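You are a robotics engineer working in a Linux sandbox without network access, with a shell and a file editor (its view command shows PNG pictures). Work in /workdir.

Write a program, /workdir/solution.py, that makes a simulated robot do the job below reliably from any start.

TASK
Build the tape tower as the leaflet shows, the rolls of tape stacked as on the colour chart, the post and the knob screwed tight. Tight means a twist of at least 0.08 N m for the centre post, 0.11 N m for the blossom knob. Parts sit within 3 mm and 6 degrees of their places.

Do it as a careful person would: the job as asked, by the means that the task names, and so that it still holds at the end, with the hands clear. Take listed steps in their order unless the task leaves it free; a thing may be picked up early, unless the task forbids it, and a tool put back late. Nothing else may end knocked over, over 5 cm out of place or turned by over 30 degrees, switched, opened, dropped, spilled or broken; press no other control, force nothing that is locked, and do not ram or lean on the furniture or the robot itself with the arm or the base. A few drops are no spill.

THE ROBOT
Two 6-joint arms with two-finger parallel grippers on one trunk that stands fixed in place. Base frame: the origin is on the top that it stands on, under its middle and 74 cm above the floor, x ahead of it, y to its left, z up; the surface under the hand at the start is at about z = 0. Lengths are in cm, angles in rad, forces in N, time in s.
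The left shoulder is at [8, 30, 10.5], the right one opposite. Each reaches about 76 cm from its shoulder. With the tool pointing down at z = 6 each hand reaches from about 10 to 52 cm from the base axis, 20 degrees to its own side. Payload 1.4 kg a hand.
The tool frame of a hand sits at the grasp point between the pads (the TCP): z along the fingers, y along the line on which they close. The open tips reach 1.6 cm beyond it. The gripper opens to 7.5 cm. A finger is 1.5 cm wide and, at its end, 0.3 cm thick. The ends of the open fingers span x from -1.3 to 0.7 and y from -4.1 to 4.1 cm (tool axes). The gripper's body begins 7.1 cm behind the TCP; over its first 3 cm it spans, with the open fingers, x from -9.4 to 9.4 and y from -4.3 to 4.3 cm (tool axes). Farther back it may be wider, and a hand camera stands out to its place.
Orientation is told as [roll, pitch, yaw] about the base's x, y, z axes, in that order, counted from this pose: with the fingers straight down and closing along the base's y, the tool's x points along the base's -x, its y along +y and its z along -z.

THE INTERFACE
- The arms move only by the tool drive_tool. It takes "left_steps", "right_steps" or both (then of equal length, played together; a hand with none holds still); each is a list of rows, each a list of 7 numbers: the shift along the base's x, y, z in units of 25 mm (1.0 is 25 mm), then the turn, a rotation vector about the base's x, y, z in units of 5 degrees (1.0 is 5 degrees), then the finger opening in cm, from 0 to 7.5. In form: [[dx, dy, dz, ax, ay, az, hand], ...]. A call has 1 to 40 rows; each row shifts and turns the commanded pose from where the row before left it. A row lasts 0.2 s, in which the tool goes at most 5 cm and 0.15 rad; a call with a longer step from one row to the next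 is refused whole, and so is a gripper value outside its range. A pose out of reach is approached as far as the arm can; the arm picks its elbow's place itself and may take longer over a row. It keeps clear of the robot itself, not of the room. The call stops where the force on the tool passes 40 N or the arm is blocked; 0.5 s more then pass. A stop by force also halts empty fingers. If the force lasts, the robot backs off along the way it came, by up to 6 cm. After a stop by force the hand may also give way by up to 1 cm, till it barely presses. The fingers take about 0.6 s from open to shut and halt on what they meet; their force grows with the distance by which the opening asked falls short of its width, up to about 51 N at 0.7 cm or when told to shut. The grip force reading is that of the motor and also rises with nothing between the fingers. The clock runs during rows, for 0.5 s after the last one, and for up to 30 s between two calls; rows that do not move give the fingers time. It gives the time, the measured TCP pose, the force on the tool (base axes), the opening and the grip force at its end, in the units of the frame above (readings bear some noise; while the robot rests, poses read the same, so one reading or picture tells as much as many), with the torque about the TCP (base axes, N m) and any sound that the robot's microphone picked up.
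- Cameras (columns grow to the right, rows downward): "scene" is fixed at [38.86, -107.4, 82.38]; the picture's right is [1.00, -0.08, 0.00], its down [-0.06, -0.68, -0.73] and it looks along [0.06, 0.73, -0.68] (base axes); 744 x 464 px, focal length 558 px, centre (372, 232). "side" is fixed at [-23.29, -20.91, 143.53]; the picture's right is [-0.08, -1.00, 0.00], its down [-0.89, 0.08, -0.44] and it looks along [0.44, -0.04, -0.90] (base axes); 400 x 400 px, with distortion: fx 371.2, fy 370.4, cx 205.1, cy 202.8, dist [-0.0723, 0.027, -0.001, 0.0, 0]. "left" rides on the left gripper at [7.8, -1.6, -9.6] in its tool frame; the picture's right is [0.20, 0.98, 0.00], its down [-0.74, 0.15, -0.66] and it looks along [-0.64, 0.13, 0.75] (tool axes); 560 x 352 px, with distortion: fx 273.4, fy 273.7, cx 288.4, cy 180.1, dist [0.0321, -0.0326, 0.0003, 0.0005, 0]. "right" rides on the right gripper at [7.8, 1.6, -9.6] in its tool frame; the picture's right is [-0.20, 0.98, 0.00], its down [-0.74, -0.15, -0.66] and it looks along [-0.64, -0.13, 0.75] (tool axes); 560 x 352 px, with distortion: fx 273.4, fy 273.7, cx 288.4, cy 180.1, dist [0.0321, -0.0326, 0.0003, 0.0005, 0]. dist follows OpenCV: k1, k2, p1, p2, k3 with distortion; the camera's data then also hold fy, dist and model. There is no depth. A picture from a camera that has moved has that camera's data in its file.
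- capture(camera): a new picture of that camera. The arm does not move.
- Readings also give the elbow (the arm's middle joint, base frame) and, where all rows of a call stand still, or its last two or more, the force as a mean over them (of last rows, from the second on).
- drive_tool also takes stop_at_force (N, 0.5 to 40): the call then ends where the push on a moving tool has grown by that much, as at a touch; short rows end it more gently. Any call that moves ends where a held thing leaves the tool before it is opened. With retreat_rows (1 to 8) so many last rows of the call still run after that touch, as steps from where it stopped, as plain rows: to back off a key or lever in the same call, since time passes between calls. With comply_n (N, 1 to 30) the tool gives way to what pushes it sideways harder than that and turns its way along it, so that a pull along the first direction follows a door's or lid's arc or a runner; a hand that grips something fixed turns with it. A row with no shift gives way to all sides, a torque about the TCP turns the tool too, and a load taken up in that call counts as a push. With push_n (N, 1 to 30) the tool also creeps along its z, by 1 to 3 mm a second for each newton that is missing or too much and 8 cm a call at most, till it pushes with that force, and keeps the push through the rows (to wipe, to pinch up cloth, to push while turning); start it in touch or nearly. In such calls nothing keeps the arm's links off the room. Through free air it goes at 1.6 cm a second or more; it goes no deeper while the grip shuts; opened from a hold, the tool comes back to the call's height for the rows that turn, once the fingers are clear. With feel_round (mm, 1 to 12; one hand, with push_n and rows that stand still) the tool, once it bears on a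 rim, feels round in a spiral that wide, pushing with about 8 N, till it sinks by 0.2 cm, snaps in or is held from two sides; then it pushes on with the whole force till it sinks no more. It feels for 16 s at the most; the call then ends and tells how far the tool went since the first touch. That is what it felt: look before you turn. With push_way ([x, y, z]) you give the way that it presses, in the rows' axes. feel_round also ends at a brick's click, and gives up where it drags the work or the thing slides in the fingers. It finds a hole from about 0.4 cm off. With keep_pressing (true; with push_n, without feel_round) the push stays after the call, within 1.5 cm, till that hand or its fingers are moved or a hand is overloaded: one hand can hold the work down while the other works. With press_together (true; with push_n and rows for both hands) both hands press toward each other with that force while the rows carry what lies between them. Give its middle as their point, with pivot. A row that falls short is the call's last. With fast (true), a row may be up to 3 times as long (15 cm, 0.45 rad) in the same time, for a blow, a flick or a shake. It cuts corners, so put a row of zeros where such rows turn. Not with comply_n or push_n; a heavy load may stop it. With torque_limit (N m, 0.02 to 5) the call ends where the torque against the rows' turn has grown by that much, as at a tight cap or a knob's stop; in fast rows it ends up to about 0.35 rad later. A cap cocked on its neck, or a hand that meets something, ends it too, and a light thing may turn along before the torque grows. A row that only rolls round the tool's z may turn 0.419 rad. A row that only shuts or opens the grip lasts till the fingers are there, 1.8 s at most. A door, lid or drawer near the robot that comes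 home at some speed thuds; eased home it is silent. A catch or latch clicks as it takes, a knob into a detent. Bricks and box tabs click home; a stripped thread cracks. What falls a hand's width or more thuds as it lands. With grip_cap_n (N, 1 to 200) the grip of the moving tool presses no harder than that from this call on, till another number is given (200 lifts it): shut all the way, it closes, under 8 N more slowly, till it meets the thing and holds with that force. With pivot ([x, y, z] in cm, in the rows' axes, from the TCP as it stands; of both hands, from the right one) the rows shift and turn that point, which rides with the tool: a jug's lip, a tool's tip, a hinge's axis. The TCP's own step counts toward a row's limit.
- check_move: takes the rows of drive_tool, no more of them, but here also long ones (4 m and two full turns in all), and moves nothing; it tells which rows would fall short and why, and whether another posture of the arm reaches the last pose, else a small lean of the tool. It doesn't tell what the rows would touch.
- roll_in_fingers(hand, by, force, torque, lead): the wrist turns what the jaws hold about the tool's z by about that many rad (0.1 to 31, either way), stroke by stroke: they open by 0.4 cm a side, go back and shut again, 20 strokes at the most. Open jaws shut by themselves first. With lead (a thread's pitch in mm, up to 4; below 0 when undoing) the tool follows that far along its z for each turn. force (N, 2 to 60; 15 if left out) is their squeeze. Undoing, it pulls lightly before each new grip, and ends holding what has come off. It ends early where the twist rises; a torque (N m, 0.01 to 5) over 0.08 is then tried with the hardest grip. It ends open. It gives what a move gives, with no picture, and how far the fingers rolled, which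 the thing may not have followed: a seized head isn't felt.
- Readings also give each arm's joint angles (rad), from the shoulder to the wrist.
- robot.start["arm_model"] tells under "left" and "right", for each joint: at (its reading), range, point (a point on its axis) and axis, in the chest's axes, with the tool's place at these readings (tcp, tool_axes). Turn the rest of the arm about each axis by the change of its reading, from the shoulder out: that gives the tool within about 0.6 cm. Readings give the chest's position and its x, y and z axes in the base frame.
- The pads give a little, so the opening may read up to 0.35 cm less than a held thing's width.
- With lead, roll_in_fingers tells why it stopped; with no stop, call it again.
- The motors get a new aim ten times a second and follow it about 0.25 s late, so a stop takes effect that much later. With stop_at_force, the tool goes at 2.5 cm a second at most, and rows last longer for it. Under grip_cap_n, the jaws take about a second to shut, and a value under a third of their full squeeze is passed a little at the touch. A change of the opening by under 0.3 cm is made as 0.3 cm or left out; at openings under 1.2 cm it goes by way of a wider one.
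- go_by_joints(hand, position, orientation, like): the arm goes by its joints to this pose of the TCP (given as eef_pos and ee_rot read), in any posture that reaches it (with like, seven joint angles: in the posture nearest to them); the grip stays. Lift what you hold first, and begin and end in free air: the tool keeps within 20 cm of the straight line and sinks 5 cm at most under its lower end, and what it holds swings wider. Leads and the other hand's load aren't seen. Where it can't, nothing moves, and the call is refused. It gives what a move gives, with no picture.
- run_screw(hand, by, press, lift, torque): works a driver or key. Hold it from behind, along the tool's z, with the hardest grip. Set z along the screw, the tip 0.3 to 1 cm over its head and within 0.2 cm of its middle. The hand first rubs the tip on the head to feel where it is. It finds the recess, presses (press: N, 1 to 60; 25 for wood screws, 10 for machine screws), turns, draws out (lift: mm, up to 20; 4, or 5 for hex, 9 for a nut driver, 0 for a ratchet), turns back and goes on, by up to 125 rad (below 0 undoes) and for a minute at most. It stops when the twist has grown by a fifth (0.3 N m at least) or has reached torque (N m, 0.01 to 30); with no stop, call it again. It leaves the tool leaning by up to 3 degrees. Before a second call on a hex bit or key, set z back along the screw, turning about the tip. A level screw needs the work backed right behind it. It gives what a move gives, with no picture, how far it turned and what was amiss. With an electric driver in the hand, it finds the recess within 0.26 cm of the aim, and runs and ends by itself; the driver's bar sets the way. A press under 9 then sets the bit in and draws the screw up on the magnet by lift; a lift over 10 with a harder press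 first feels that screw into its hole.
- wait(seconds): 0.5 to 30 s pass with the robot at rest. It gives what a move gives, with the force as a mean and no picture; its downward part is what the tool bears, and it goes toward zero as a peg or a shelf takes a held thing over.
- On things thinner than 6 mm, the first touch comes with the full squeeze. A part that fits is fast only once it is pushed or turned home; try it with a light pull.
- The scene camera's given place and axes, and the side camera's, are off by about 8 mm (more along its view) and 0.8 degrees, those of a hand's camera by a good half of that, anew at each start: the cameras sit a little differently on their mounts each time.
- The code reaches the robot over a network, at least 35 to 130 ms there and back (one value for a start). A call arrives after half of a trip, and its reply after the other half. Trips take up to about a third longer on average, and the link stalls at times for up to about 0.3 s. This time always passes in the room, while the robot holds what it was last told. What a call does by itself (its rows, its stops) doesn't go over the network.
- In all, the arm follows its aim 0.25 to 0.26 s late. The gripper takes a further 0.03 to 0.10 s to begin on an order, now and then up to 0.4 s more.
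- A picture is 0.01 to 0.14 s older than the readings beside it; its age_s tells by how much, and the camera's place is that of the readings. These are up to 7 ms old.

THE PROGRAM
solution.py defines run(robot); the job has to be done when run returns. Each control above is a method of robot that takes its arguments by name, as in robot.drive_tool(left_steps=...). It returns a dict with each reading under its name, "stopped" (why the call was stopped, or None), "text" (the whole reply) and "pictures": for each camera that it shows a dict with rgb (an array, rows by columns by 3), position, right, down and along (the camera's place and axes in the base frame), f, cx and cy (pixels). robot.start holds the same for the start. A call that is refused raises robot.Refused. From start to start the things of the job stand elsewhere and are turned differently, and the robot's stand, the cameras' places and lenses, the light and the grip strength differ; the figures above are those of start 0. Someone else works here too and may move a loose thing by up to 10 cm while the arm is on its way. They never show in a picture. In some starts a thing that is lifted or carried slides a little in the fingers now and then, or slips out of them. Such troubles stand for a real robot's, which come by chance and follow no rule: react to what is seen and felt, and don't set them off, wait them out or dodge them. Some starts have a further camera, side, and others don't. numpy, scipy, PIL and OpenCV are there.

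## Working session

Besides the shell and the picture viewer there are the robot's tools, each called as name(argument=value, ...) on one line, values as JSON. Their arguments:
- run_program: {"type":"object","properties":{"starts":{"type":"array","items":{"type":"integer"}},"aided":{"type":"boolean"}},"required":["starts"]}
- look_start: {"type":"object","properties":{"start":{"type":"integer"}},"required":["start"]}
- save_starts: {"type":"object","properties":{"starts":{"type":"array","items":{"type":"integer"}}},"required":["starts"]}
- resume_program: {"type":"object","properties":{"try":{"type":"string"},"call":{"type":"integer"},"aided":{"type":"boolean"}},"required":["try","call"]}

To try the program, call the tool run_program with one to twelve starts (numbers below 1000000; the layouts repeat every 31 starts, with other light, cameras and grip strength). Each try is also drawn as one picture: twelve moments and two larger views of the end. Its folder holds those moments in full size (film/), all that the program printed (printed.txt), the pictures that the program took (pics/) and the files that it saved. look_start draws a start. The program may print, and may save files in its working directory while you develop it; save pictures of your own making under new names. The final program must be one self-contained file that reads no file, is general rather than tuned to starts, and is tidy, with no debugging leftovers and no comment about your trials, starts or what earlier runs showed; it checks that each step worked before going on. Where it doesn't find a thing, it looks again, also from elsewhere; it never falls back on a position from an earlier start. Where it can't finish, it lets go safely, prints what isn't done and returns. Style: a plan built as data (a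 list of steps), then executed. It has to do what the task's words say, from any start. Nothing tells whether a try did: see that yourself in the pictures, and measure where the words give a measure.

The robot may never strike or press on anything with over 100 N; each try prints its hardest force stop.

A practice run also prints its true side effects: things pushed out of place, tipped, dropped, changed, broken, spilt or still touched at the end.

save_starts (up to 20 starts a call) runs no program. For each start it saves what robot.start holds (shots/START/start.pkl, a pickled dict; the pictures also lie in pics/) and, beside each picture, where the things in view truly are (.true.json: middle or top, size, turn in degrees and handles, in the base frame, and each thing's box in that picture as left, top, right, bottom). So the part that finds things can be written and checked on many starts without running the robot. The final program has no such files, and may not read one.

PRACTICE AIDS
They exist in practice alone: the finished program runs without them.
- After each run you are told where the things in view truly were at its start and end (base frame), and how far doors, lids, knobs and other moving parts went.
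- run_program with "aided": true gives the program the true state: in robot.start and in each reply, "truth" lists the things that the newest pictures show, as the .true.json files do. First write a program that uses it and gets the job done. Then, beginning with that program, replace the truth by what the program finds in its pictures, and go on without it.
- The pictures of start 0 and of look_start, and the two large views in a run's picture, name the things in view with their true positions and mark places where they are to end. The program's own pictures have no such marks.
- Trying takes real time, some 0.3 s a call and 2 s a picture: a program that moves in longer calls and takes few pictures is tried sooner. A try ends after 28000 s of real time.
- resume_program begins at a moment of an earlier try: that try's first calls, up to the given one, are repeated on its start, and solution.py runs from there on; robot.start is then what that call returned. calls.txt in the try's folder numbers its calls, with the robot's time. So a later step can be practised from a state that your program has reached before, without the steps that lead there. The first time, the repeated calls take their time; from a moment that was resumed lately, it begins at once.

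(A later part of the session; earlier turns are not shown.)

```bash
cd /workdir && cat src/p1_base.py src/p3_arm.py src/p9_job.py
```

```text
"""Builds the tape tower: centre post, spindles, rolls, top plate and blossom knob.

The arm nearest to the parts does the work. It first looks round with its hand
camera, which tells both where the parts are and how far its own readings are
off. It then works through a plan, looking before every grip and after every
step. Lengths are in cm, angles in rad, forces in N and twists in N m.
"""
import functools
import itertools
import math
from collections import namedtuple
from dataclasses import dataclass, field

import cv2
import numpy as np
from scipy.optimize import least_squares, linear_sum_assignment
from scipy.spatial.transform import Rotation

note = lambda *a: None  #DBG
DEG = math.pi / 180
UP = np.array([0.0, 0.0, 1.0])
FINGERS_DOWN = np.diag([-1.0, 1.0, -1.0])
OPEN = 7.5

# Sizes of the parts.
BASE_RADIUS, BASE_TOP = 7.8, 2.0
PEG_CIRCLE, PEG_RADIUS, PEG_TOP, STUD_TOP = 4.8, 0.47, 3.37, 3.37
POST_RADIUS, SHOULDER, ROD_TOP = 0.95, 6.7, 9.7
SPINDLE_RADIUS, PIN_TOP = 1.32, 7.5
ROLL_RADIUS, ROLL_CORE, ROLL_BORE, ROLL_HEIGHT = 2.04, 1.66, 1.5, 1.5
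PLATE_THICKNESS, PLATE_CORNER, HUB_RADIUS, HUB_TOP = 0.5, 1.7, 1.45, 2.0
KNOB_RADIUS, KNOB_HEIGHT = 1.68, 2.05

# The colour chart: the stacks from the bottom up, in the order of the leaflet.
# Each names its peg; the pegs count anticlockwise, seen from above.
CHART = {
    "back left": (0, ("red", "orange", "yellow", "white")),
    "back right": (2, ("blue", "teal", "green", "grey")),
    "front": (1, ("black", "brown", "purple", "pink")),
}

# How each tape looks beside the table: brightness, warmth and pinkness.
TAPES = {
    "red": (-0.48, 0.68, 0.44), "orange": (-0.26, 0.92, -0.07), "yellow": (-0.06, 0.78, -0.37),
    "white": (0.31, -0.20, 0.02), "blue": (-0.41, -1.05, 0.15), "teal": (-0.27, -0.88, -0.35),
    "green": (-0.44, -0.27, -0.56), "grey": (-0.12, -0.20, 0.03), "black": (-0.85, -0.14, 0.02),
    "brown": (-0.52, 0.34, 0.06), "purple": (-0.27, -0.44, 0.55), "pink": (0.08, 0.00, 0.32),
}


class Trouble(Exception):
    """Something did not go as it should; the step may be tried again."""


# ---------------------------------------------------------------- geometry

def turn(vector):
    return cv2.Rodrigues(np.asarray(vector, float))[0]


def turn_vector(matrix):
    return Rotation.from_matrix(matrix).as_rotvec()


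def turn_x(angle):
    c, s = math.cos(angle), math.sin(angle)
    return np.array([[1, 0, 0], [0, c, -s], [0, s, c]])


def turn_y(angle):
    c, s = math.cos(angle), math.sin(angle)
    return np.array([[c, 0, s], [0, 1, 0], [-s, 0, c]])


def turn_z(angle):
    c, s = math.cos(angle), math.sin(angle)
    return np.array([[c, -s, 0], [s, c, 0], [0, 0, 1]])


def squared(matrix):
    u, _, v = np.linalg.svd(matrix)
    return u @ v


def heading(angle):
    return np.array([math.cos(angle), math.sin(angle), 0.0])


def bearing(vector):
    return math.atan2(vector[1], vector[0])


def wrapped(angle, period=2 * math.pi):
    return (angle + period / 2) % period - period / 2


def length(vector):
    return float(np.linalg.norm(vector))


def apart(a, b):
    """Distance between two places, seen from above."""
    return math.hypot(a[0] - b[0], a[1] - b[1])


def circle(count):
    angles = np.linspace(0, 2 * math.pi, count, endpoint=False)
    return np.stack([np.cos(angles), np.sin(angles), 0 * angles], 1)


def tool_axes(yaw, tilt, roll=0.0):
    """Fingers pointing down, leaned by tilt toward the bearing yaw, then rolled."""
    return turn_z(yaw) @ turn_y(-tilt) @ FINGERS_DOWN @ turn_z(roll)


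class Pose:
    """A place and three axes (the columns of a matrix)."""

    def __init__(self, at=(0, 0, 0), axes=None):
        self.at = np.array(at, float)
        self.axes = np.eye(3) if axes is None else axes

    def __matmul__(self, other):
        return Pose(self.place(other.at), self.axes @ other.axes)

    def place(self, points):
        return np.asarray(points) @ self.axes.T + self.at

    def inverse(self):
        return Pose(-self.at @ self.axes, self.axes.T)

    def shifted(self, shift):
        return Pose(self.at + shift, self.axes)

    def turned(self, vector, pivot=None):
        pivot = self.at if pivot is None else pivot
        matrix = turn(vector)
        return Pose(pivot + matrix @ (self.at - pivot), matrix @ self.axes)

    def to(self, other):
        """The shift and the turn that lead to another pose."""
        return other.at - self.at, turn_vector(other.axes @ self.axes.T)

    @property
    def yaw(self):
        return bearing(self.axes[:, 0])

    @property
    def lean(self):
        return math.acos(np.clip(self.axes[2, 2], -1, 1))


def upright(at, yaw=0.0):
    return Pose(at, turn_z(yaw))


def straight(start, end, step=1.0):
    """Poses along the straight way from one pose to another, without the first."""
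    shift, spin = start.to(end)
    count = max(1, math.ceil(max(length(shift) / step, length(spin) / (0.04 * step))))
    return [start.turned(spin * k / count).shifted(shift * k / count) for k in range(1, count + 1)]


# -------------------------------------------------------------- kinematics

class Linkage:
    """Closed-form kinematics of one arm, with the errors of its readings.

    errors: zero offsets of joints 2 to 6, sag of joints 2 to 4 under the arm's
    weight, two tilts of the foot and its height.
    """

    ERROR_SPREAD = np.array([1.5 * DEG, 1.5 * DEG, 3 * DEG, 3 * DEG, 4 * DEG,
                             0.5 * DEG, 0.5 * DEG, 0.5 * DEG, 1.5 * DEG, 1.5 * DEG, 0.6])

    def __init__(self, model, chest):
        joints = [k for k, (low, high) in enumerate(model["range"]) if high > low]
        points = np.array(model["point"])[joints] + chest
        axes = np.array(model["axis"])[joints]
        tool = Pose(np.array(model["tcp"]) + chest, squared(np.array(model["tool_axes"]).T))
        wrist = points[4] + axes[4] * ((points[5] - points[4]) @ axes[4])
        self.foot = points[0] * [1, 1, 0]
        self.shoulder = (apart(points[1], points[0]), points[1][2])
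        self.links = [length(b - a) for a, b in zip(points[1:4], [points[2], points[3], wrist])]
        self.hand = (tool.at - wrist) @ tool.axes
        self.errors = np.zeros(len(self.ERROR_SPREAD))
        now = self.angles(tool)
        side, frame = heading(now[0] + 90 * DEG), turn_z(now[0]) @ turn_y(now[1:4].sum())
        sense = np.sign((axes * [UP, side, side, side, frame[:, 0], tool.axes[:, 2]]).sum(1))
        room = np.array(model["range"])[joints] - np.array(model["at"])[joints, None]
        self.limits = np.sort(now[:, None] + sense[:, None] * room)

    def angles(self, tool):
        """Joint angles of the ideal arm for a tool pose; None where it is too far."""
        upper, fore, neck = self.links
        wrist = tool.at - tool.axes @ self.hand - self.foot
        swing = bearing(wrist)
        local = turn_z(-swing) @ tool.axes
        pitch = math.atan2(local[0, 2], local[2, 2]) % (2 * math.pi)
        out = math.hypot(wrist[0], wrist[1]) - self.shoulder[0] - neck * math.sin(pitch)
        up = wrist[2] - self.shoulder[1] - neck * math.cos(pitch)
        cosine = (out ** 2 + up ** 2 - upper ** 2 - fore ** 2) / (2 * upper * fore)
        if abs(cosine) > 1.02:
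            return None
        elbow = math.acos(np.clip(cosine, -1, 1))
        lift = math.atan2(out, up) - math.atan2(fore * math.sin(elbow), upper + fore * math.cos(elbow))
        return np.array([swing, lift, elbow, pitch - lift - elbow,
                         -math.asin(np.clip(local[1, 2], -1, 1)), math.atan2(local[1, 0], local[1, 1])])

    def chain(self, angles):
        """Shoulder, elbow, end of the forearm and wrist of the ideal arm."""
        out = heading(angles[0])
        points = [self.foot + out * self.shoulder[0] + UP * self.shoulder[1]]
        for link, pitch in zip(self.links, np.cumsum(angles[1:4])):
            points.append(points[-1] + link * (out * math.sin(pitch) + UP * math.cos(pitch)))
        return points

    def tool(self, angles):
        axes = turn_z(angles[0]) @ turn_y(angles[1:4].sum()) @ turn_x(angles[4]) @ turn_z(angles[5])
        return Pose(self.chain(angles)[-1] + axes @ self.hand, axes)

    def _offsets(self, angles, errors):
        levers = np.sin(np.cumsum(angles[1:4]))
        loads = np.array([levers @ [1.0, 0.7, 0.3], levers @ [0, 0.7, 0.3], levers[2]])
        return np.r_[0, errors[:3] + errors[5:8] * loads, errors[3:5]]

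    def _footing(self, errors):
        return Pose().turned([errors[8], errors[9], 0], self.foot).shifted(UP * errors[10])

    def true_pose(self, angles, errors=None):
        """Where the tool truly is when the joints read these angles."""
        errors = self.errors if errors is None else errors
        return self._footing(errors) @ self.tool(angles + self._offsets(angles, errors))

    def solve(self, tool, margin=2 * DEG):
        """The joint readings that truly bring the tool to a pose; None if out of range."""
        angles = self.angles(self._footing(self.errors).inverse() @ tool)
        if angles is None:
            return None
        angles = angles - self._offsets(angles, self.errors)
        inside = (angles > self.limits[:, 0] + margin) & (angles < self.limits[:, 1] - margin)
        return angles if inside.all() and angles[2] > 4 * DEG + margin else None



# ----------------------------------------------------------------- the arm

class Arm:
    """One arm. Poses are true ones, as far as the errors of its readings are known."""

    def __init__(self, robot, side):
        self.robot, self.side = robot, side
        self.linkage = Linkage(robot.start["arm_model"][side], np.array(robot.start["chest position"]))
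        self.reply = robot.start
        self.opening = OPEN
        self.aim = self.reading

    def read(self, name):
        return self.reply[f"{self.side}_{name}"]

    @property
    def reading(self):
        axes = Rotation.from_euler("xyz", self.read("ee_rot")).as_matrix() @ FINGERS_DOWN
        return Pose(self.read("eef_pos"), axes)

    @property
    def angles(self):
        return self.linkage.angles(self.reading)

    @property
    def pose(self):
        return self.linkage.true_pose(self.angles)

    def posture(self, pose):
        """The joint angles for a pose, with the tool leaned a little where the joints' ranges ask for that."""
        outward = heading(bearing(pose.at - self.linkage.foot) - 90 * DEG)
        for lean in sorted(range(-8, 17), key=abs):
            angles = self.linkage.solve(pose.turned(outward * lean * DEG), margin=0.3 * DEG)
            if angles is not None:
                return angles
        raise Trouble("out of reach")

    def order(self, pose):
        """What the readings are to show for the tool to be at a pose."""
        return self.linkage.tool(self.posture(pose))

    def steps(self, orders):
        """The rows that lead from the present aim through these ordered poses."""
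        moves = (a.to(b) for a, b in zip([self.aim] + orders, orders))
        return {f"{self.side}_steps": [np.r_[shift / 2.5, spin / (5 * DEG), self.opening].tolist() for shift, spin in moves]}

    def can_glide(self, pose):
        return "short" not in self.robot.check_move(**self.steps(straight(self.aim, self.order(pose), 2.0)))["text"]

    def drive(self, orders, **options):
        for first in range(0, len(orders), 40):
            batch = orders[first:first + 40]
            self.reply = self.robot.drive_tool(**self.steps(batch), **options)
            self.aim = batch[-1]
            if self.reply["stopped"]:
                self.aim = self.reading
                raise Trouble(self.reply["stopped"])

    def follow(self, orders):
        """Move through free air, and make sure of having got there."""
        self.drive(orders)
        shift, spin = self.reading.to(self.aim)
        if length(shift) > 2.5 or length(spin) > 6 * DEG:
            self.aim = self.reading
            raise Trouble("the arm fell short")

    def travel(self, postures):
        orders = [self.linkage.tool(angles) for angles in postures]
        self.follow(straight(self.aim, orders[0], 3.5) + orders[1:])

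    def glide(self, pose, step=2.0):
        """Go straight to a pose."""
        self.follow(straight(self.aim, self.order(pose), step))

    def nudge(self, pose, step=1.2):
        """Move by what the readings lack of a pose. This takes up the joints' friction and sag."""
        shift, spin = self.reading.to(self.order(pose))
        self.drive(straight(self.aim, self.aim.turned(spin).shifted(shift), step))

    def settle(self, pose, tolerance=0.15):
        """Nudge till the tool is at a pose; tells how far it still is."""
        for _ in range(4):
            self.nudge(pose)
            if length(self.pose.at - pose.at) < tolerance:
                break
        return length(self.pose.at - pose.at)

    def grip(self, opening, **options):
        self.opening = float(np.clip(opening, 0, OPEN))
        self.drive([self.aim] * 3, **options)
        return self.read("width")


Mark = namedtuple("Mark", "view ray tone")


class Eye:
    """The hand camera of an arm. Rolls seen from two places tell the arm's errors."""

    MOUNT_SPREAD = np.array([0.5, 0.5, 0.5, 0.4 * DEG, 0.4 * DEG, 0.4 * DEG])

    def __init__(self, arm):
        self.arm = arm
        self.given = arm.reading.inverse() @ View(arm.robot.start["pictures"][arm.side]).given
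        self.offset = np.zeros(6)
        self.views, self.marks = [], []
        self.latest, self.learning = None, True
        self.tips = None
        self.table = None

    def mount(self, offset=None):
        offset = self.offset if offset is None else offset
        return self.given.turned(offset[3:]).shifted(offset[:3])

    def look(self):
        view = View(self.arm.robot.capture(camera=self.arm.side)["pictures"][self.arm.side])
        return self.adopt(view, self.arm.read("width"))

    def adopt(self, view, opening):
        view.angles, view.opening = self.arm.linkage.angles(view.given @ self.given.inverse()), opening
        view.pose = self.tool(view) @ self.mount()
        self.latest = view
        if self.learning:
            self.views.append(view)
        if self.table is not None:
            self.develop(view)
        return view

    def tool(self, view):
        return self.arm.linkage.true_pose(view.angles)

    def develop(self, view):
        view.develop(self.table, [self.mount().inverse().place(piece) for piece in finger_pieces(view.opening)])

    def mark(self, view, seen):
        """Note the ray on which a roll's ring was seen."""
        ray = view.pose.inverse().place(seen.pose.at + UP * ROLL_HEIGHT)
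        self.marks.append(Mark(view, ray / length(ray), seen.tone))

    def adjust(self):
        """Learn from the first pictures the table's colour and the errors of the readings."""
        self.table = np.median([view.rgb[:130:3, ::3] for view in self.views], (0, 1, 2))
        self.tips = fingertips(self.views)
        self.calibrate()
        for tolerances in ((40, 15, 5), (15, 5)):
            self.marks = []
            for view in self.views:
                self.develop(view)
                for seen in filter(None, (sighting(view, "roll", guess) for guess in first_guesses(view, "roll"))):
                    self.mark(view, seen)
            self.calibrate(tolerances)
        self.marks = []

    def stop_learning(self):
        self.views, self.marks, self.learning = [], [], False

    def _places(self, cameras):
        """Where each mark's ray meets the height of the rings, and the ray itself."""
        starts = np.array([cameras[mark.view].at for mark in self.marks]).reshape(-1, 3)
        rays = np.array([cameras[mark.view].axes @ mark.ray for mark in self.marks]).reshape(-1, 3)
        rays = rays * (starts[:, 2:] - ROLL_HEIGHT) / np.maximum(-rays[:, 2:], 0.05)
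        return (starts + rays)[:, :2], rays

    def _pairs(self, tolerance):
        """Pairs of marks that are likely the same roll, with weights that turn cm into pixels."""
        places, rays = self._places({mark.view: mark.view.pose for mark in self.marks})
        lengths = np.linalg.norm(rays, axis=1)
        slant = rays[:, :2] / rays[:, 2:]
        spreads = (lengths / 270)[:, None, None] ** 2 * (np.eye(2) + slant[:, :, None] * slant[:, None])
        first, second = np.triu_indices(len(places), 1)
        weights = np.linalg.inv(np.linalg.cholesky(spreads[first] + spreads[second] + 0.02 ** 2 * np.eye(2)))
        gaps = np.linalg.norm(np.einsum("nij,nj->ni", weights, places[first] - places[second]), axis=1)
        tones = np.array([mark.tone for mark in self.marks]).reshape(-1, 3)
        alike = (gaps < tolerance) & (np.linalg.norm(tones[first] - tones[second], axis=1) < 0.3)
        return first[alike], second[alike], weights[alike]

    def calibrate(self, tolerances=(5,)):
        """Fit the errors of the readings and the camera's mount to the marks and the fingertips."""
        linkage, views = self.arm.linkage, {mark.view for mark in self.marks}
        spread = np.r_[self.MOUNT_SPREAD, linkage.ERROR_SPREAD]
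        corners = (TIP + [0, OPEN / 2, 0]) * [[1, -1, 1], [1, 1, 1]]

        def misses(x, first, second, weights, scale):
            mount = self.mount(x[:6] * spread[:6])
            places, _ = self._places({v: linkage.true_pose(v.angles, x[6:] * spread[6:]) @ mount for v in views})
            gaps = np.einsum("nij,nj->ni", weights, places[first] - places[second])
            size = (gaps ** 2).sum(1, keepdims=True) / scale ** 2 + 1e-9
            tips = (self.views[0].project(corners, mount) - self.tips).ravel()
            return np.r_[x, tips / 1.2, (gaps * np.sqrt(np.log1p(size) / size)).ravel()]

        for tolerance in tolerances:
            x = least_squares(misses, np.r_[self.offset, linkage.errors] / spread, max_nfev=12,
                              args=(*self._pairs(tolerance), tolerance / 5)).x * spread
            self.offset, linkage.errors = x[:6], x[6:]
            for view in self.views:
                view.pose = self.tool(view) @ self.mount()


# ----------------------------------------------------------------- the job

Step = namedtuple("Step", "name action seat")
ATTEMPTS = 6


def make_plan():
    """The steps of the leaflet, in its order."""
    post, knob = Seat("post", None, BASE_TOP), Seat("knob", None, BASE_TOP + SHOULDER + HUB_TOP)
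    plan = [Step("set the centre post on the base", Builder.install, post),
            Step("screw the centre post tight", Builder.tighten, post)]
    plan += [Step(f"set a spindle on the {stack} peg", Builder.install, Seat("spindle", peg, BASE_TOP))
             for stack, (peg, _) in CHART.items()]
    plan += [Step(f"stack the {colour} roll at the {stack}", Builder.install,
                  Seat("roll", peg, BASE_TOP + level * ROLL_HEIGHT, colour))
             for stack, (peg, colours) in CHART.items() for level, colour in enumerate(colours)]
    return plan + [Step("put the top plate on", Builder.install, Seat("plate", None, BASE_TOP + SHOULDER)),
                   Step("set the blossom knob on the post", Builder.install, knob),
                   Step("screw the blossom knob tight", Builder.tighten, knob),
                   Step("take the hand clear", Builder.withdraw, None)]


def carry_out(builder, step):
    """Do a step, if need be in several attempts; tells whether it is done."""
    for attempt in range(ATTEMPTS):
        try:
            if attempt:
                builder.recover()
            step.action(builder, step.seat)
            return True
        except (Trouble, builder.arm.robot.Refused) as trouble:
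            print(f"Trouble while trying to {step.name}: {trouble}")
            note("TROUBLE", trouble)  #DBG
    return False


def execute(builder, plan):
    while plan and carry_out(builder, plan[0]):
        note("DONE", plan[0].name)  #DBG
        plan.pop(0)
    for step in plan:
        print("Not done:", step.name)


def run(robot):
    builder = Builder(robot, working_sides(robot.start)[0])
    builder.tour()
    builder.survey()
    execute(builder, make_plan())
```

```bash
cd /workdir && cat src/p4_room.py src/p5_bench.py
```

```text
# ------------------------------------------------------- keeping clear of things

# The hand and the arm are balls (x, y, z, radius). All that stands in the room,
# but for the boards, is made of upright columns (x, y, radius, foot, top).

FIFTHS = np.linspace(0.2, 1, 5)


@functools.lru_cache(maxsize=None)
def hand_balls(opening, camera):
    """The fingers, the gripper's body and its camera, in tool axes."""
    balls = []
    for z in (1.55, 0.8, 0.0, -0.7, -1.5, -2.4, -3.3, -4.2, -5.2, -6.2):
        back = np.interp(-z, [-1.55, 0.7, 4.0, 6.2], [0.65, 2.3, 4.5, 6.5])
        thick = np.interp(-z, [-1.55, 1.4, 5.0], [0.3, 0.7, 2.5])
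        balls += [(x, side * (opening / 2 + y), z, 0.0) for x in np.linspace(-back, 0.55, math.ceil(back / 1.1) + 1)
                  for y in (0, thick) for side in (-1, 1)]
    balls += [(x, y, -7.3, 1.1) for x in np.linspace(-8.4, -0.4, 7) for y in np.linspace(-3.3, 3.3, 6)]
    balls += [(x, y, -9.3, 1.6) for x in (-7.9, -4.4, -0.9) for y in (-2.8, 0, 2.8)]
    balls += [(-4.4, 0, z, 4.0) for z in (-11.5, -15.0)]
    balls += [(x, camera[1] * x / camera[0], -10.8, 1.0) for x in (1.0, 2.5, 4.0, 5.5)]
    return np.array(balls + [(camera[0] + 0.2, camera[1], camera[2] - 0.5, 2.2)])


def arm_balls(linkage, angles):
    """Upper arm (the first three), forearm and wrist."""
    shoulder, elbow, knuckle, wrist = linkage.chain(angles)
    outward = turn_z(angles[0]) @ turn_y(angles[1:4].sum()) @ [-1, 0, 0]
    upper, fore = np.outer([0, 0.6, 1], elbow - shoulder) + shoulder, np.outer(FIFTHS, knuckle - elbow) + elbow
    return np.c_[np.r_[upper, fore, [wrist, wrist + 6 * outward]], [3.8, 3.8, 5.2, 3.8, 3.8, 3.8, 3.8, 4.2, 4.0, 3.8]]


def line_gaps(balls, start, end):
    """For each set of balls, how far it stays from its own stretch of a line."""
    along, offsets = (end - start)[..., None, :], balls[..., :3] - start[..., None, :]
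    share = np.clip((offsets * along).sum(-1) / (along ** 2).sum(-1), 0, 1)
    return (np.linalg.norm(offsets - share[..., None] * along, axis=-1) - balls[..., 3]).min(-1)


def carried(pose, balls):
    return np.c_[pose.place(balls[:, :3]), balls[:, 3]]


def ball_columns(balls):
    return [(x, y, radius, z - radius, z + radius) for x, y, z, radius in balls]


def arm_columns(eye):
    """An arm that stands still, with its hand and its pedestal."""
    arm = eye.arm
    hand = [(-1, y, z, 2.4 - 0.15 * z) for y in (-4, 4) for z in (0, -4)]
    hand += [(-4.4, 0, -9, 6.0), (-4.4, 0, -14, 4.2), (3, 0, -10.5, 2.2), (*eye.given.at, 2.8)]
    balls = np.r_[carried(arm.pose, np.array(hand)), arm_balls(arm.linkage, arm.angles)]
    return ball_columns(balls) + pedestal_columns(arm.linkage.foot)


def part_columns(kind, pose):
    """The columns of a part; one that doesn't stand upright is a row of short ones."""
    columns = []
    for x, y, radius, foot, top in KINDS[kind].columns:
        if pose.lean < 15 * DEG:
            at = pose.place([x, y, foot])
            columns.append((at[0], at[1], radius, at[2], at[2] + top - foot))
        else:
            middles = pose.place([(x, y, z) for z in np.linspace(foot, top, math.ceil((top - foot) / radius) + 1)])
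            columns += ball_columns([(*middle, radius) for middle in middles])
    return columns


def part_balls(kind, pose):
    """Points round a part, for when it is a hand's load."""
    rings = [circle(12) * radius + (x, y, z) for x, y, radius, foot, top in KINDS[kind].columns
             for z in np.linspace(foot, top, math.ceil((top - foot) / 1.5) + 1)]
    return np.pad(pose.place(np.concatenate(rings)), ((0, 0), (0, 1)))


def pedestal_columns(foot):
    """An arm's pedestal and the plate that it is bolted to."""
    return [(foot[0], foot[1], 4.8, 0, 14.0)] + [(foot[0] + x, foot[1] + y, 2.2, 0, 0.9)
                                                for x in (-1.8, 1.8) for y in (-8.2, -5, 5, 8.2)]


def mast_columns():
    foot = [(0, 0, 5.3, 0, 4.2), (0, 0, 4.7, 4.0, 5.6), (0, 0, 3.6, 5.0, 11.8)]
    return foot + [(-0.45 * (z - 10), 0, 2.8, z - 1.5, z + 1.5) for z in range(12, 60, 3)]


def column_gaps(balls, columns):
    """For each set of balls, how far it stays from the nearest column."""
    columns = np.reshape(columns, (-1, 5))
    low, high = (limit(balls[..., :3].reshape(-1, 3), 0) for limit in (np.min, np.max))
    reach = columns[:, 2:3] + 7
    columns = columns[((columns[:, :2] > low[:2] - reach) & (columns[:, :2] < high[:2] + reach)).all(1)
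                      & (columns[:, 4] > low[2] - 7)]
    x, y, z, radius = (balls[..., k, None] for k in range(4))
    level = np.hypot(x - columns[:, 0], y - columns[:, 1]) - columns[:, 2]
    height = np.maximum(columns[:, 3] - z, z - columns[:, 4])
    gaps = np.hypot(np.maximum(level, 0), np.maximum(height, 0)) + np.minimum(np.maximum(level, height), 0)
    return (gaps - radius).min((1, 2), initial=9.0)


def board_distances(points, board):
    """How far points are from a board, taken with its stand and all the room behind it."""
    back, side, up = np.moveaxis(board.pose.inverse().place(points), -1, 0)
    face = up * math.sin(board.lean) - back * math.cos(board.lean)
    return np.maximum.reduce([face, np.abs(side) - board.width / 2, up - board.height * math.cos(board.lean)])


class Space:
    """What one arm has to keep clear of, given its fingers' opening and its load."""

    LIFTS = np.array([(0, 0), (7, 0), (0, 8), (8, 8), (16, 0), (18, -12), (14, 14), (28, -18), (28, 0), (40, -20)]) * DEG

    def __init__(self, eye, columns, boards, opening=OPEN, load=(), floor=0.0):
        self.linkage, self.columns, self.boards, self.floor = eye.arm.linkage, columns, boards, floor
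        self.hand = np.r_[hand_balls(round(opening, 1), tuple(eye.given.at)), np.reshape(load, (-1, 4))]

    def gaps(self, postures, floor=True):
        """How far the hand, its load and the arm stay from everything, in each posture."""
        hand = np.array([carried(self.linkage.true_pose(angles), self.hand) for angles in postures])
        arm = np.array([arm_balls(self.linkage, angles) for angles in postures])
        whole = np.concatenate([hand, arm[:, 1:]], 1)
        foot = self.linkage.foot
        itself = np.minimum(line_gaps(hand, arm[:, 0, :3], arm[:, 2, :3]) - 5.0, line_gaps(hand, foot, foot + 7 * UP) - 5.7)
        gaps = [column_gaps(hand, self.columns + pedestal_columns(foot)[1:]), column_gaps(arm[:, 1:], self.columns),
                3 * itself]
        gaps += [(whole[..., 2] - whole[..., 3]).min(1) - self.floor] * floor
        gaps += [(board_distances(whole[..., :3], board) - whole[..., 3]).min(1) - 0.7 for board in self.boards]
        return np.min(gaps, 0)

    def gap(self, poses, floor=True):
        """The least gap over some poses of the tool; minus infinity if one is out of reach."""
        postures = [self.linkage.solve(pose) for pose in poses]
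        return -np.inf if any(angles is None for angles in postures) else self.gaps(postures, floor).min()

    def between(self, start, end, step=1.0):
        """Postures from one to another, each a row's length apart, without the first."""
        ends = [self.linkage.tool(angles) for angles in (start, (start + end) / 2, end)]
        moves = [a.to(b) for a, b in zip(ends, ends[1:])]
        rows = 2 * max(max(length(shift) / 3.0, length(spin) / 0.11) for shift, spin in moves)
        return list(np.linspace(start, end, math.ceil(rows / step) + 2)[1:])

    def lifted(self, angles):
        """The posture itself, and some in which the hand is higher or nearer."""
        low, high = self.linkage.limits.T
        changes = [[0, -back, -stretch, back + stretch, 0, 0] for back, stretch in self.LIFTS[1:]]
        return [angles] + [np.clip(angles + change, np.maximum(low + 2 * DEG, [-4, -4, 12 * DEG, -4, -4, -4]), high - 2 * DEG)
                           for change in changes]

    def route(self, start, goal, margin=1.3):
        """Postures that lead clear of everything to a goal."""
        leave, arrive = np.minimum(self.gaps([start, goal]) - 0.15, margin)
        exits = [(a, way) for a in self.lifted(start) for way in [self.between(start, a, 0.6)] if self.gaps(way).min() > leave]
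        entries = [(b, way) for b in self.lifted(goal) for way in [self.between(b, goal, 0.6)] if self.gaps(way).min() > arrive]
        pairs = sorted(itertools.product(exits, entries), key=lambda pair: len(pair[0][1]) + len(pair[1][1]))
        for (a, _), (b, _) in pairs:
            gaps = self.gaps(self.between(a, b, 0.6))
            steps = np.arange(len(gaps)) * 0.25
            if (gaps > np.minimum.reduce([leave + steps, arrive + steps[::-1], np.full(len(gaps), margin)])).all():
                corners = [start] + [via for via in (a, b) if via is not start and via is not goal] + [goal]
                return [angles for ends in zip(corners, corners[1:]) for angles in self.between(*ends)]
        raise Trouble("no clear way")


# ------------------------------------------------------ what lies on the table

@dataclass(eq=False)
class Part:
    """A loose part, with the sum of what the pictures have told of it."""
    kind: str
    pose: Pose
    tone: np.ndarray = None
    weight: float = 0.0
    doubts: int = 0
    view: View = None
    failures: list = field(default_factory=list)

    @property
    def columns(self):
        return part_columns(self.kind, self.pose)

    def add(self, seen, view):
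        if apart(seen.pose.at, self.pose.at) > 1.2:
            self.weight = 0.0
        share = seen.weight / (seen.weight + self.weight)
        shift, period = seen.pose.at - self.pose.at, KINDS[self.kind].period
        spin = wrapped(seen.pose.yaw - self.pose.yaw, period) if period else 0.0
        self.pose = self.pose.turned(UP * spin * share).shifted(shift * share)
        if seen.tone is not None:
            self.tone = self.tone + (seen.tone - self.tone) * share
        self.weight, self.doubts, self.view = self.weight + seen.weight, 0, view


# A place in the tower: the kind of part that goes there, its peg (None for the
# middle), the height of the part's foot at home, and a roll's colour.
Seat = namedtuple("Seat", "kind peg height colour", defaults=(None,))


def seat_outline(seat):
    return outline_of(seat.kind, seat.colour and np.array(TAPES[seat.colour]))


class Tower:
    """The base and what has been built on it. Its x axis points to the back left peg."""

    def __init__(self, pose):
        self.pose = upright(pose.at, wrapped(pose.yaw - 60 * DEG, 120 * DEG) + 60 * DEG)
        self.filled = []

    @staticmethod
    def local(seat):
        return Pose((0 if seat.peg is None else peg_place(seat.peg)) + UP * seat.height)

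    def place(self, seat):
        return self.pose @ self.local(seat)

    def columns(self, without=None):
        return part_columns("base", self.pose) + [column for seat in self.filled if seat != without
                                                  for column in part_columns(seat.kind, self.place(seat))]

    def outline(self, eye):
        """The edges that the tower shows of its base, bare pegs, post, spindles, plate and newest roll."""
        pieces = [(None, disc_outline(eye))]
        pieces += [(None, peg_outline(eye, peg_place(k))) for k in range(3) if all(s.peg != k for s in self.filled)]
        for seat in self.filled:
            if seat.kind in ("post", "spindle", "plate") or seat.colour and seat is self.filled[-1]:
                at = self.local(seat).at
                edges = seat_outline(seat)(eye - at)
                pieces.append((seat, edges._replace(points=edges.points + at)))
        shown = []
        for own, edges in pieces:
            others = [column for seat in self.filled if seat != own for column in part_columns(seat.kind, self.local(seat))]
            keep = ~hidden(eye, edges.points, others)
            shown.append(Edges(*(values[keep] for values in edges)))
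        return joined(*shown)

    def track(self, view, posts, steady):
        """Fit the tower anew to a picture; tells whether it shows. If steady, it can only have shifted a little."""
        spread = freedom(0.4, 0.05, 0.004, 0.006) if steady else freedom(0.5, 0.2, 0.004, 0.06)
        for guess in itertools.chain([self.pose], () if steady else self._elsewhere(view)):
            found = fit([view], guess, self.outline, spread, posts, (10, 6, 4, 2.5, 2))
            if found.share > 0.35 and found.count > (10 if steady else 18 if guess is self.pose else 45):
                self.pose = upright(found.pose.at, found.pose.yaw)
                self.last = found[1:]  #DBG
                return True
        return False

    def _elsewhere(self, view):
        for guess in first_guesses(view, "base")[:3]:
            if apart(guess.at, self.pose.at) < 14:
                for spin in (0, -12, 12, -24, 24):
                    yield upright(guess.at, self.pose.yaw + spin * DEG)


class Bench:
    """All that is known of the table, and how well each patch of it has been seen."""

    def __init__(self, eye, fixed):
        self.eye, self.fixed = eye, fixed
        self.parts, self.boards, self.tower = [], [], None
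        self.stands, self.load_columns = [], []
        self.extent, self.last_loss = None, None
        foot = eye.arm.linkage.foot
        cells = np.array([(x, y, 0.0) for x in range(-12, 90, 3) for y in range(-108, 110, 3)])
        reach = np.linalg.norm(cells - foot, axis=1)
        self.cells = cells[(reach > 7) & (reach < 80)]
        self.grains = np.full(len(self.cells), 0.6)

    def columns(self, without=None):
        loose = [column for part in self.parts if part is not without for column in part.columns]
        return self.fixed + self.stands + loose + (self.tower.columns(without) if self.tower else [])

    def space(self, without=None, **options):
        return Space(self.eye, self.columns(without), self.boards, **options)

    def screens(self):
        """Columns that block the view of the table: the robot, its load and the tower as a whole."""
        screens = self.fixed + self.load_columns + pedestal_columns(self.eye.arm.linkage.foot)[:1]
        if self.tower:
            top = max(column[4] for column in self.tower.columns())
            screens.append((*self.tower.pose.at[:2], 7.2, 0, top if self.tower.filled else BASE_TOP))
        return screens

    def in_sight(self, eye, points):
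        """Which points have nothing big between them and a camera."""
        clear = ~hidden(eye, points, self.screens())
        rays = points + (eye - points) * np.linspace(0, 0.8, 12)[:, None, None]
        for board in self.boards:
            clear &= (board_distances(rays, board) > 0).all(0)
        return clear

    def find_boards(self):
        """Place the leaflet and the chart; the wall is just behind the leaflet."""
        frame = self.tower.pose.turned(-60 * DEG * UP)
        leaflet, chart = (find_board(self.eye.views, board, frame) for board in (leaflet_board(), chart_board()))
        self.boards = [board for board in (leaflet, chart) if board]
        if leaflet:
            self.boards.append(Board(leaflet.pose @ Pose([17, 0, 0]), 400.0, 200.0, 0.0, None))
        if chart:
            self.stands = [(*chart.pose.place([-0.6, side, 0])[:2], 1.9, 0, 1.4) for side in np.linspace(-7, 7, 8)]
        return bool(leaflet and chart)

    def find_base(self, views):
        """Set up the tower where these pictures show the base best."""
        found = [seen for view in views for guess in first_guesses(view, "base")[:2]
                 for seen in [sighting(view, "base", guess)] if seen]
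        if found:
            best = max(found, key=lambda seen: seen.weight).pose
            self.tower = Tower(fit(views, best, base_outline, freedom(0.5, yaw=0.2)).pose)
        return bool(found)

    def note_extent(self):
        """The table reaches at least as far as the parts lie on it."""
        places = [part.pose.at for part in self.parts] + list(self.tower.pose.place(circle(8) * BASE_RADIUS))
        self.extent = cv2.convexHull(np.float32(places)[:, :2].copy())

    def on_table(self, points):
        return np.array([cv2.pointPolygonTest(self.extent, (float(x), float(y)), False) >= 0 for x, y, _ in points])

    def loose(self, kind):
        return [part for part in self.parts if part.kind == kind]

    def wanted(self, kind):
        """How many parts of a kind are not yet in the tower."""
        return KINDS[kind].count - sum(seat.kind == kind for seat in self.tower.filled)

    def update(self, view):
        """Take in all that a picture shows of the loose parts."""
        for kind in ("plate", "post", "spindle", "knob", "roll"):
            if self.wanted(kind) or self.loose(kind):
                for seen in self._update_kind(view, kind):
                    if self.eye.learning and kind == "roll":
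                        self.eye.mark(view, seen)
        patch = self.cells + (circle(4) * 2 + UP)[:, None]
        shown = view.sees(patch).all(0) & self.in_sight(view.pose.at, self.cells + UP)
        self.grains[shown] = np.minimum(self.grains, view.grain(self.cells))[shown]

    def _update_kind(self, view, kind):
        radius, found = KINDS[kind].radius, []
        known = [part for part in self.loose(kind) if part.pose.lean < 15 * DEG]
        guesses = [part.pose for part in known] + first_guesses(view, kind)
        places = np.reshape([guess.at for guess in guesses], (-1, 3)) + UP
        for guess in itertools.compress(guesses, self.in_sight(view.pose.at, places)):
            if any(apart(guess.at, seen.pose.at) < radius + 1 for seen in found):
                continue
            posts = [c for part in self.parts if apart(part.pose.at, guess.at) > radius + 1 for c in part.columns]
            seen = sighting(view, kind, guess, posts + self.screens())
            if seen and all(apart(seen.pose.at, other.pose.at) > radius + 1 for other in found):
                found.append(seen)
                part = next((p for p in known if apart(p.pose.at, seen.pose.at) < radius + 1), None)
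                if part is None:
                    part = Part(kind, seen.pose, seen.tone)
                    self.parts.append(part)
                part.add(seen, view)
        for part in known:
            if part.view is not view and self._plain_to_see(view, part):
                part.doubts += 2 if view.bare(part.pose.place(KINDS[kind].skin)) > 0.8 else 1
                if part.doubts >= 2 and 1500 * part.doubts / view.grain(part.pose.at) ** 2 > part.weight:
                    self.forget(part)
        return found

    def _plain_to_see(self, view, part):
        points = part_balls(part.kind, part.pose)[:, :3]
        others = [column for other in self.parts if other is not part for column in other.columns]
        shown = view.sees(points) & self.in_sight(view.pose.at, points + UP * 0.1) & ~hidden(view.pose.at, points, others)
        return shown.mean() > 0.9 and view.grain(part.pose.at) < 0.2

    def forget(self, part):
        """A part is no longer where it was: the table round there has to be seen again."""
        if part in self.parts:
            self.parts.remove(part)
        self.unsee(part.pose.at, 14)

    def unsee(self, at, radius):
        self.last_loss = at
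        self.grains[np.linalg.norm(self.cells - at * [1, 1, 0], axis=1) < radius] = 0.6

    def rolls(self):
        """The loose rolls by their colours, shared out so that all fit best."""
        colours = [colour for colour in TAPES if all(seat.colour != colour for seat in self.tower.filled)]
        rolls = self.loose("roll")
        costs = np.reshape([tape_mismatch(roll.tone, colour) for roll in rolls for colour in colours],
                           (len(rolls), len(colours)))
        pairs = zip(*linear_sum_assignment(np.minimum(costs, 0.4) ** 2))
        return {colours[c]: rolls[r] for r, c in pairs if costs[r, c] < 0.3}

    def part_for(self, seat):
        """The loose part that is to go to a seat; None if none is known."""
        if seat.kind == "roll":
            return self.rolls().get(seat.colour)
        return max(self.loose(seat.kind), key=lambda part: part.weight, default=None)

    def complete(self):
        return (len(self.rolls()) >= self.wanted("roll")
                and all(len(self.loose(kind)) >= self.wanted(kind) for kind in ("plate", "post", "spindle", "knob")))

    def unseen(self, near, spread):
        """For each patch of the table, how much a missing part is to be expected there."""
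        free = column_gaps(np.pad(self.cells + UP, ((0, 0), (0, 1)))[:, None], self.screens()) > 1.5
        for board in self.boards:
            free &= board_distances(self.cells, board) > 1.5
        distances = np.linalg.norm(self.cells - near * [1, 1, 0], axis=1)
        return free * np.exp(-(distances / spread) ** 2) * np.clip((self.grains - 0.12) / 0.25, 0.01, 1) ** 2
```

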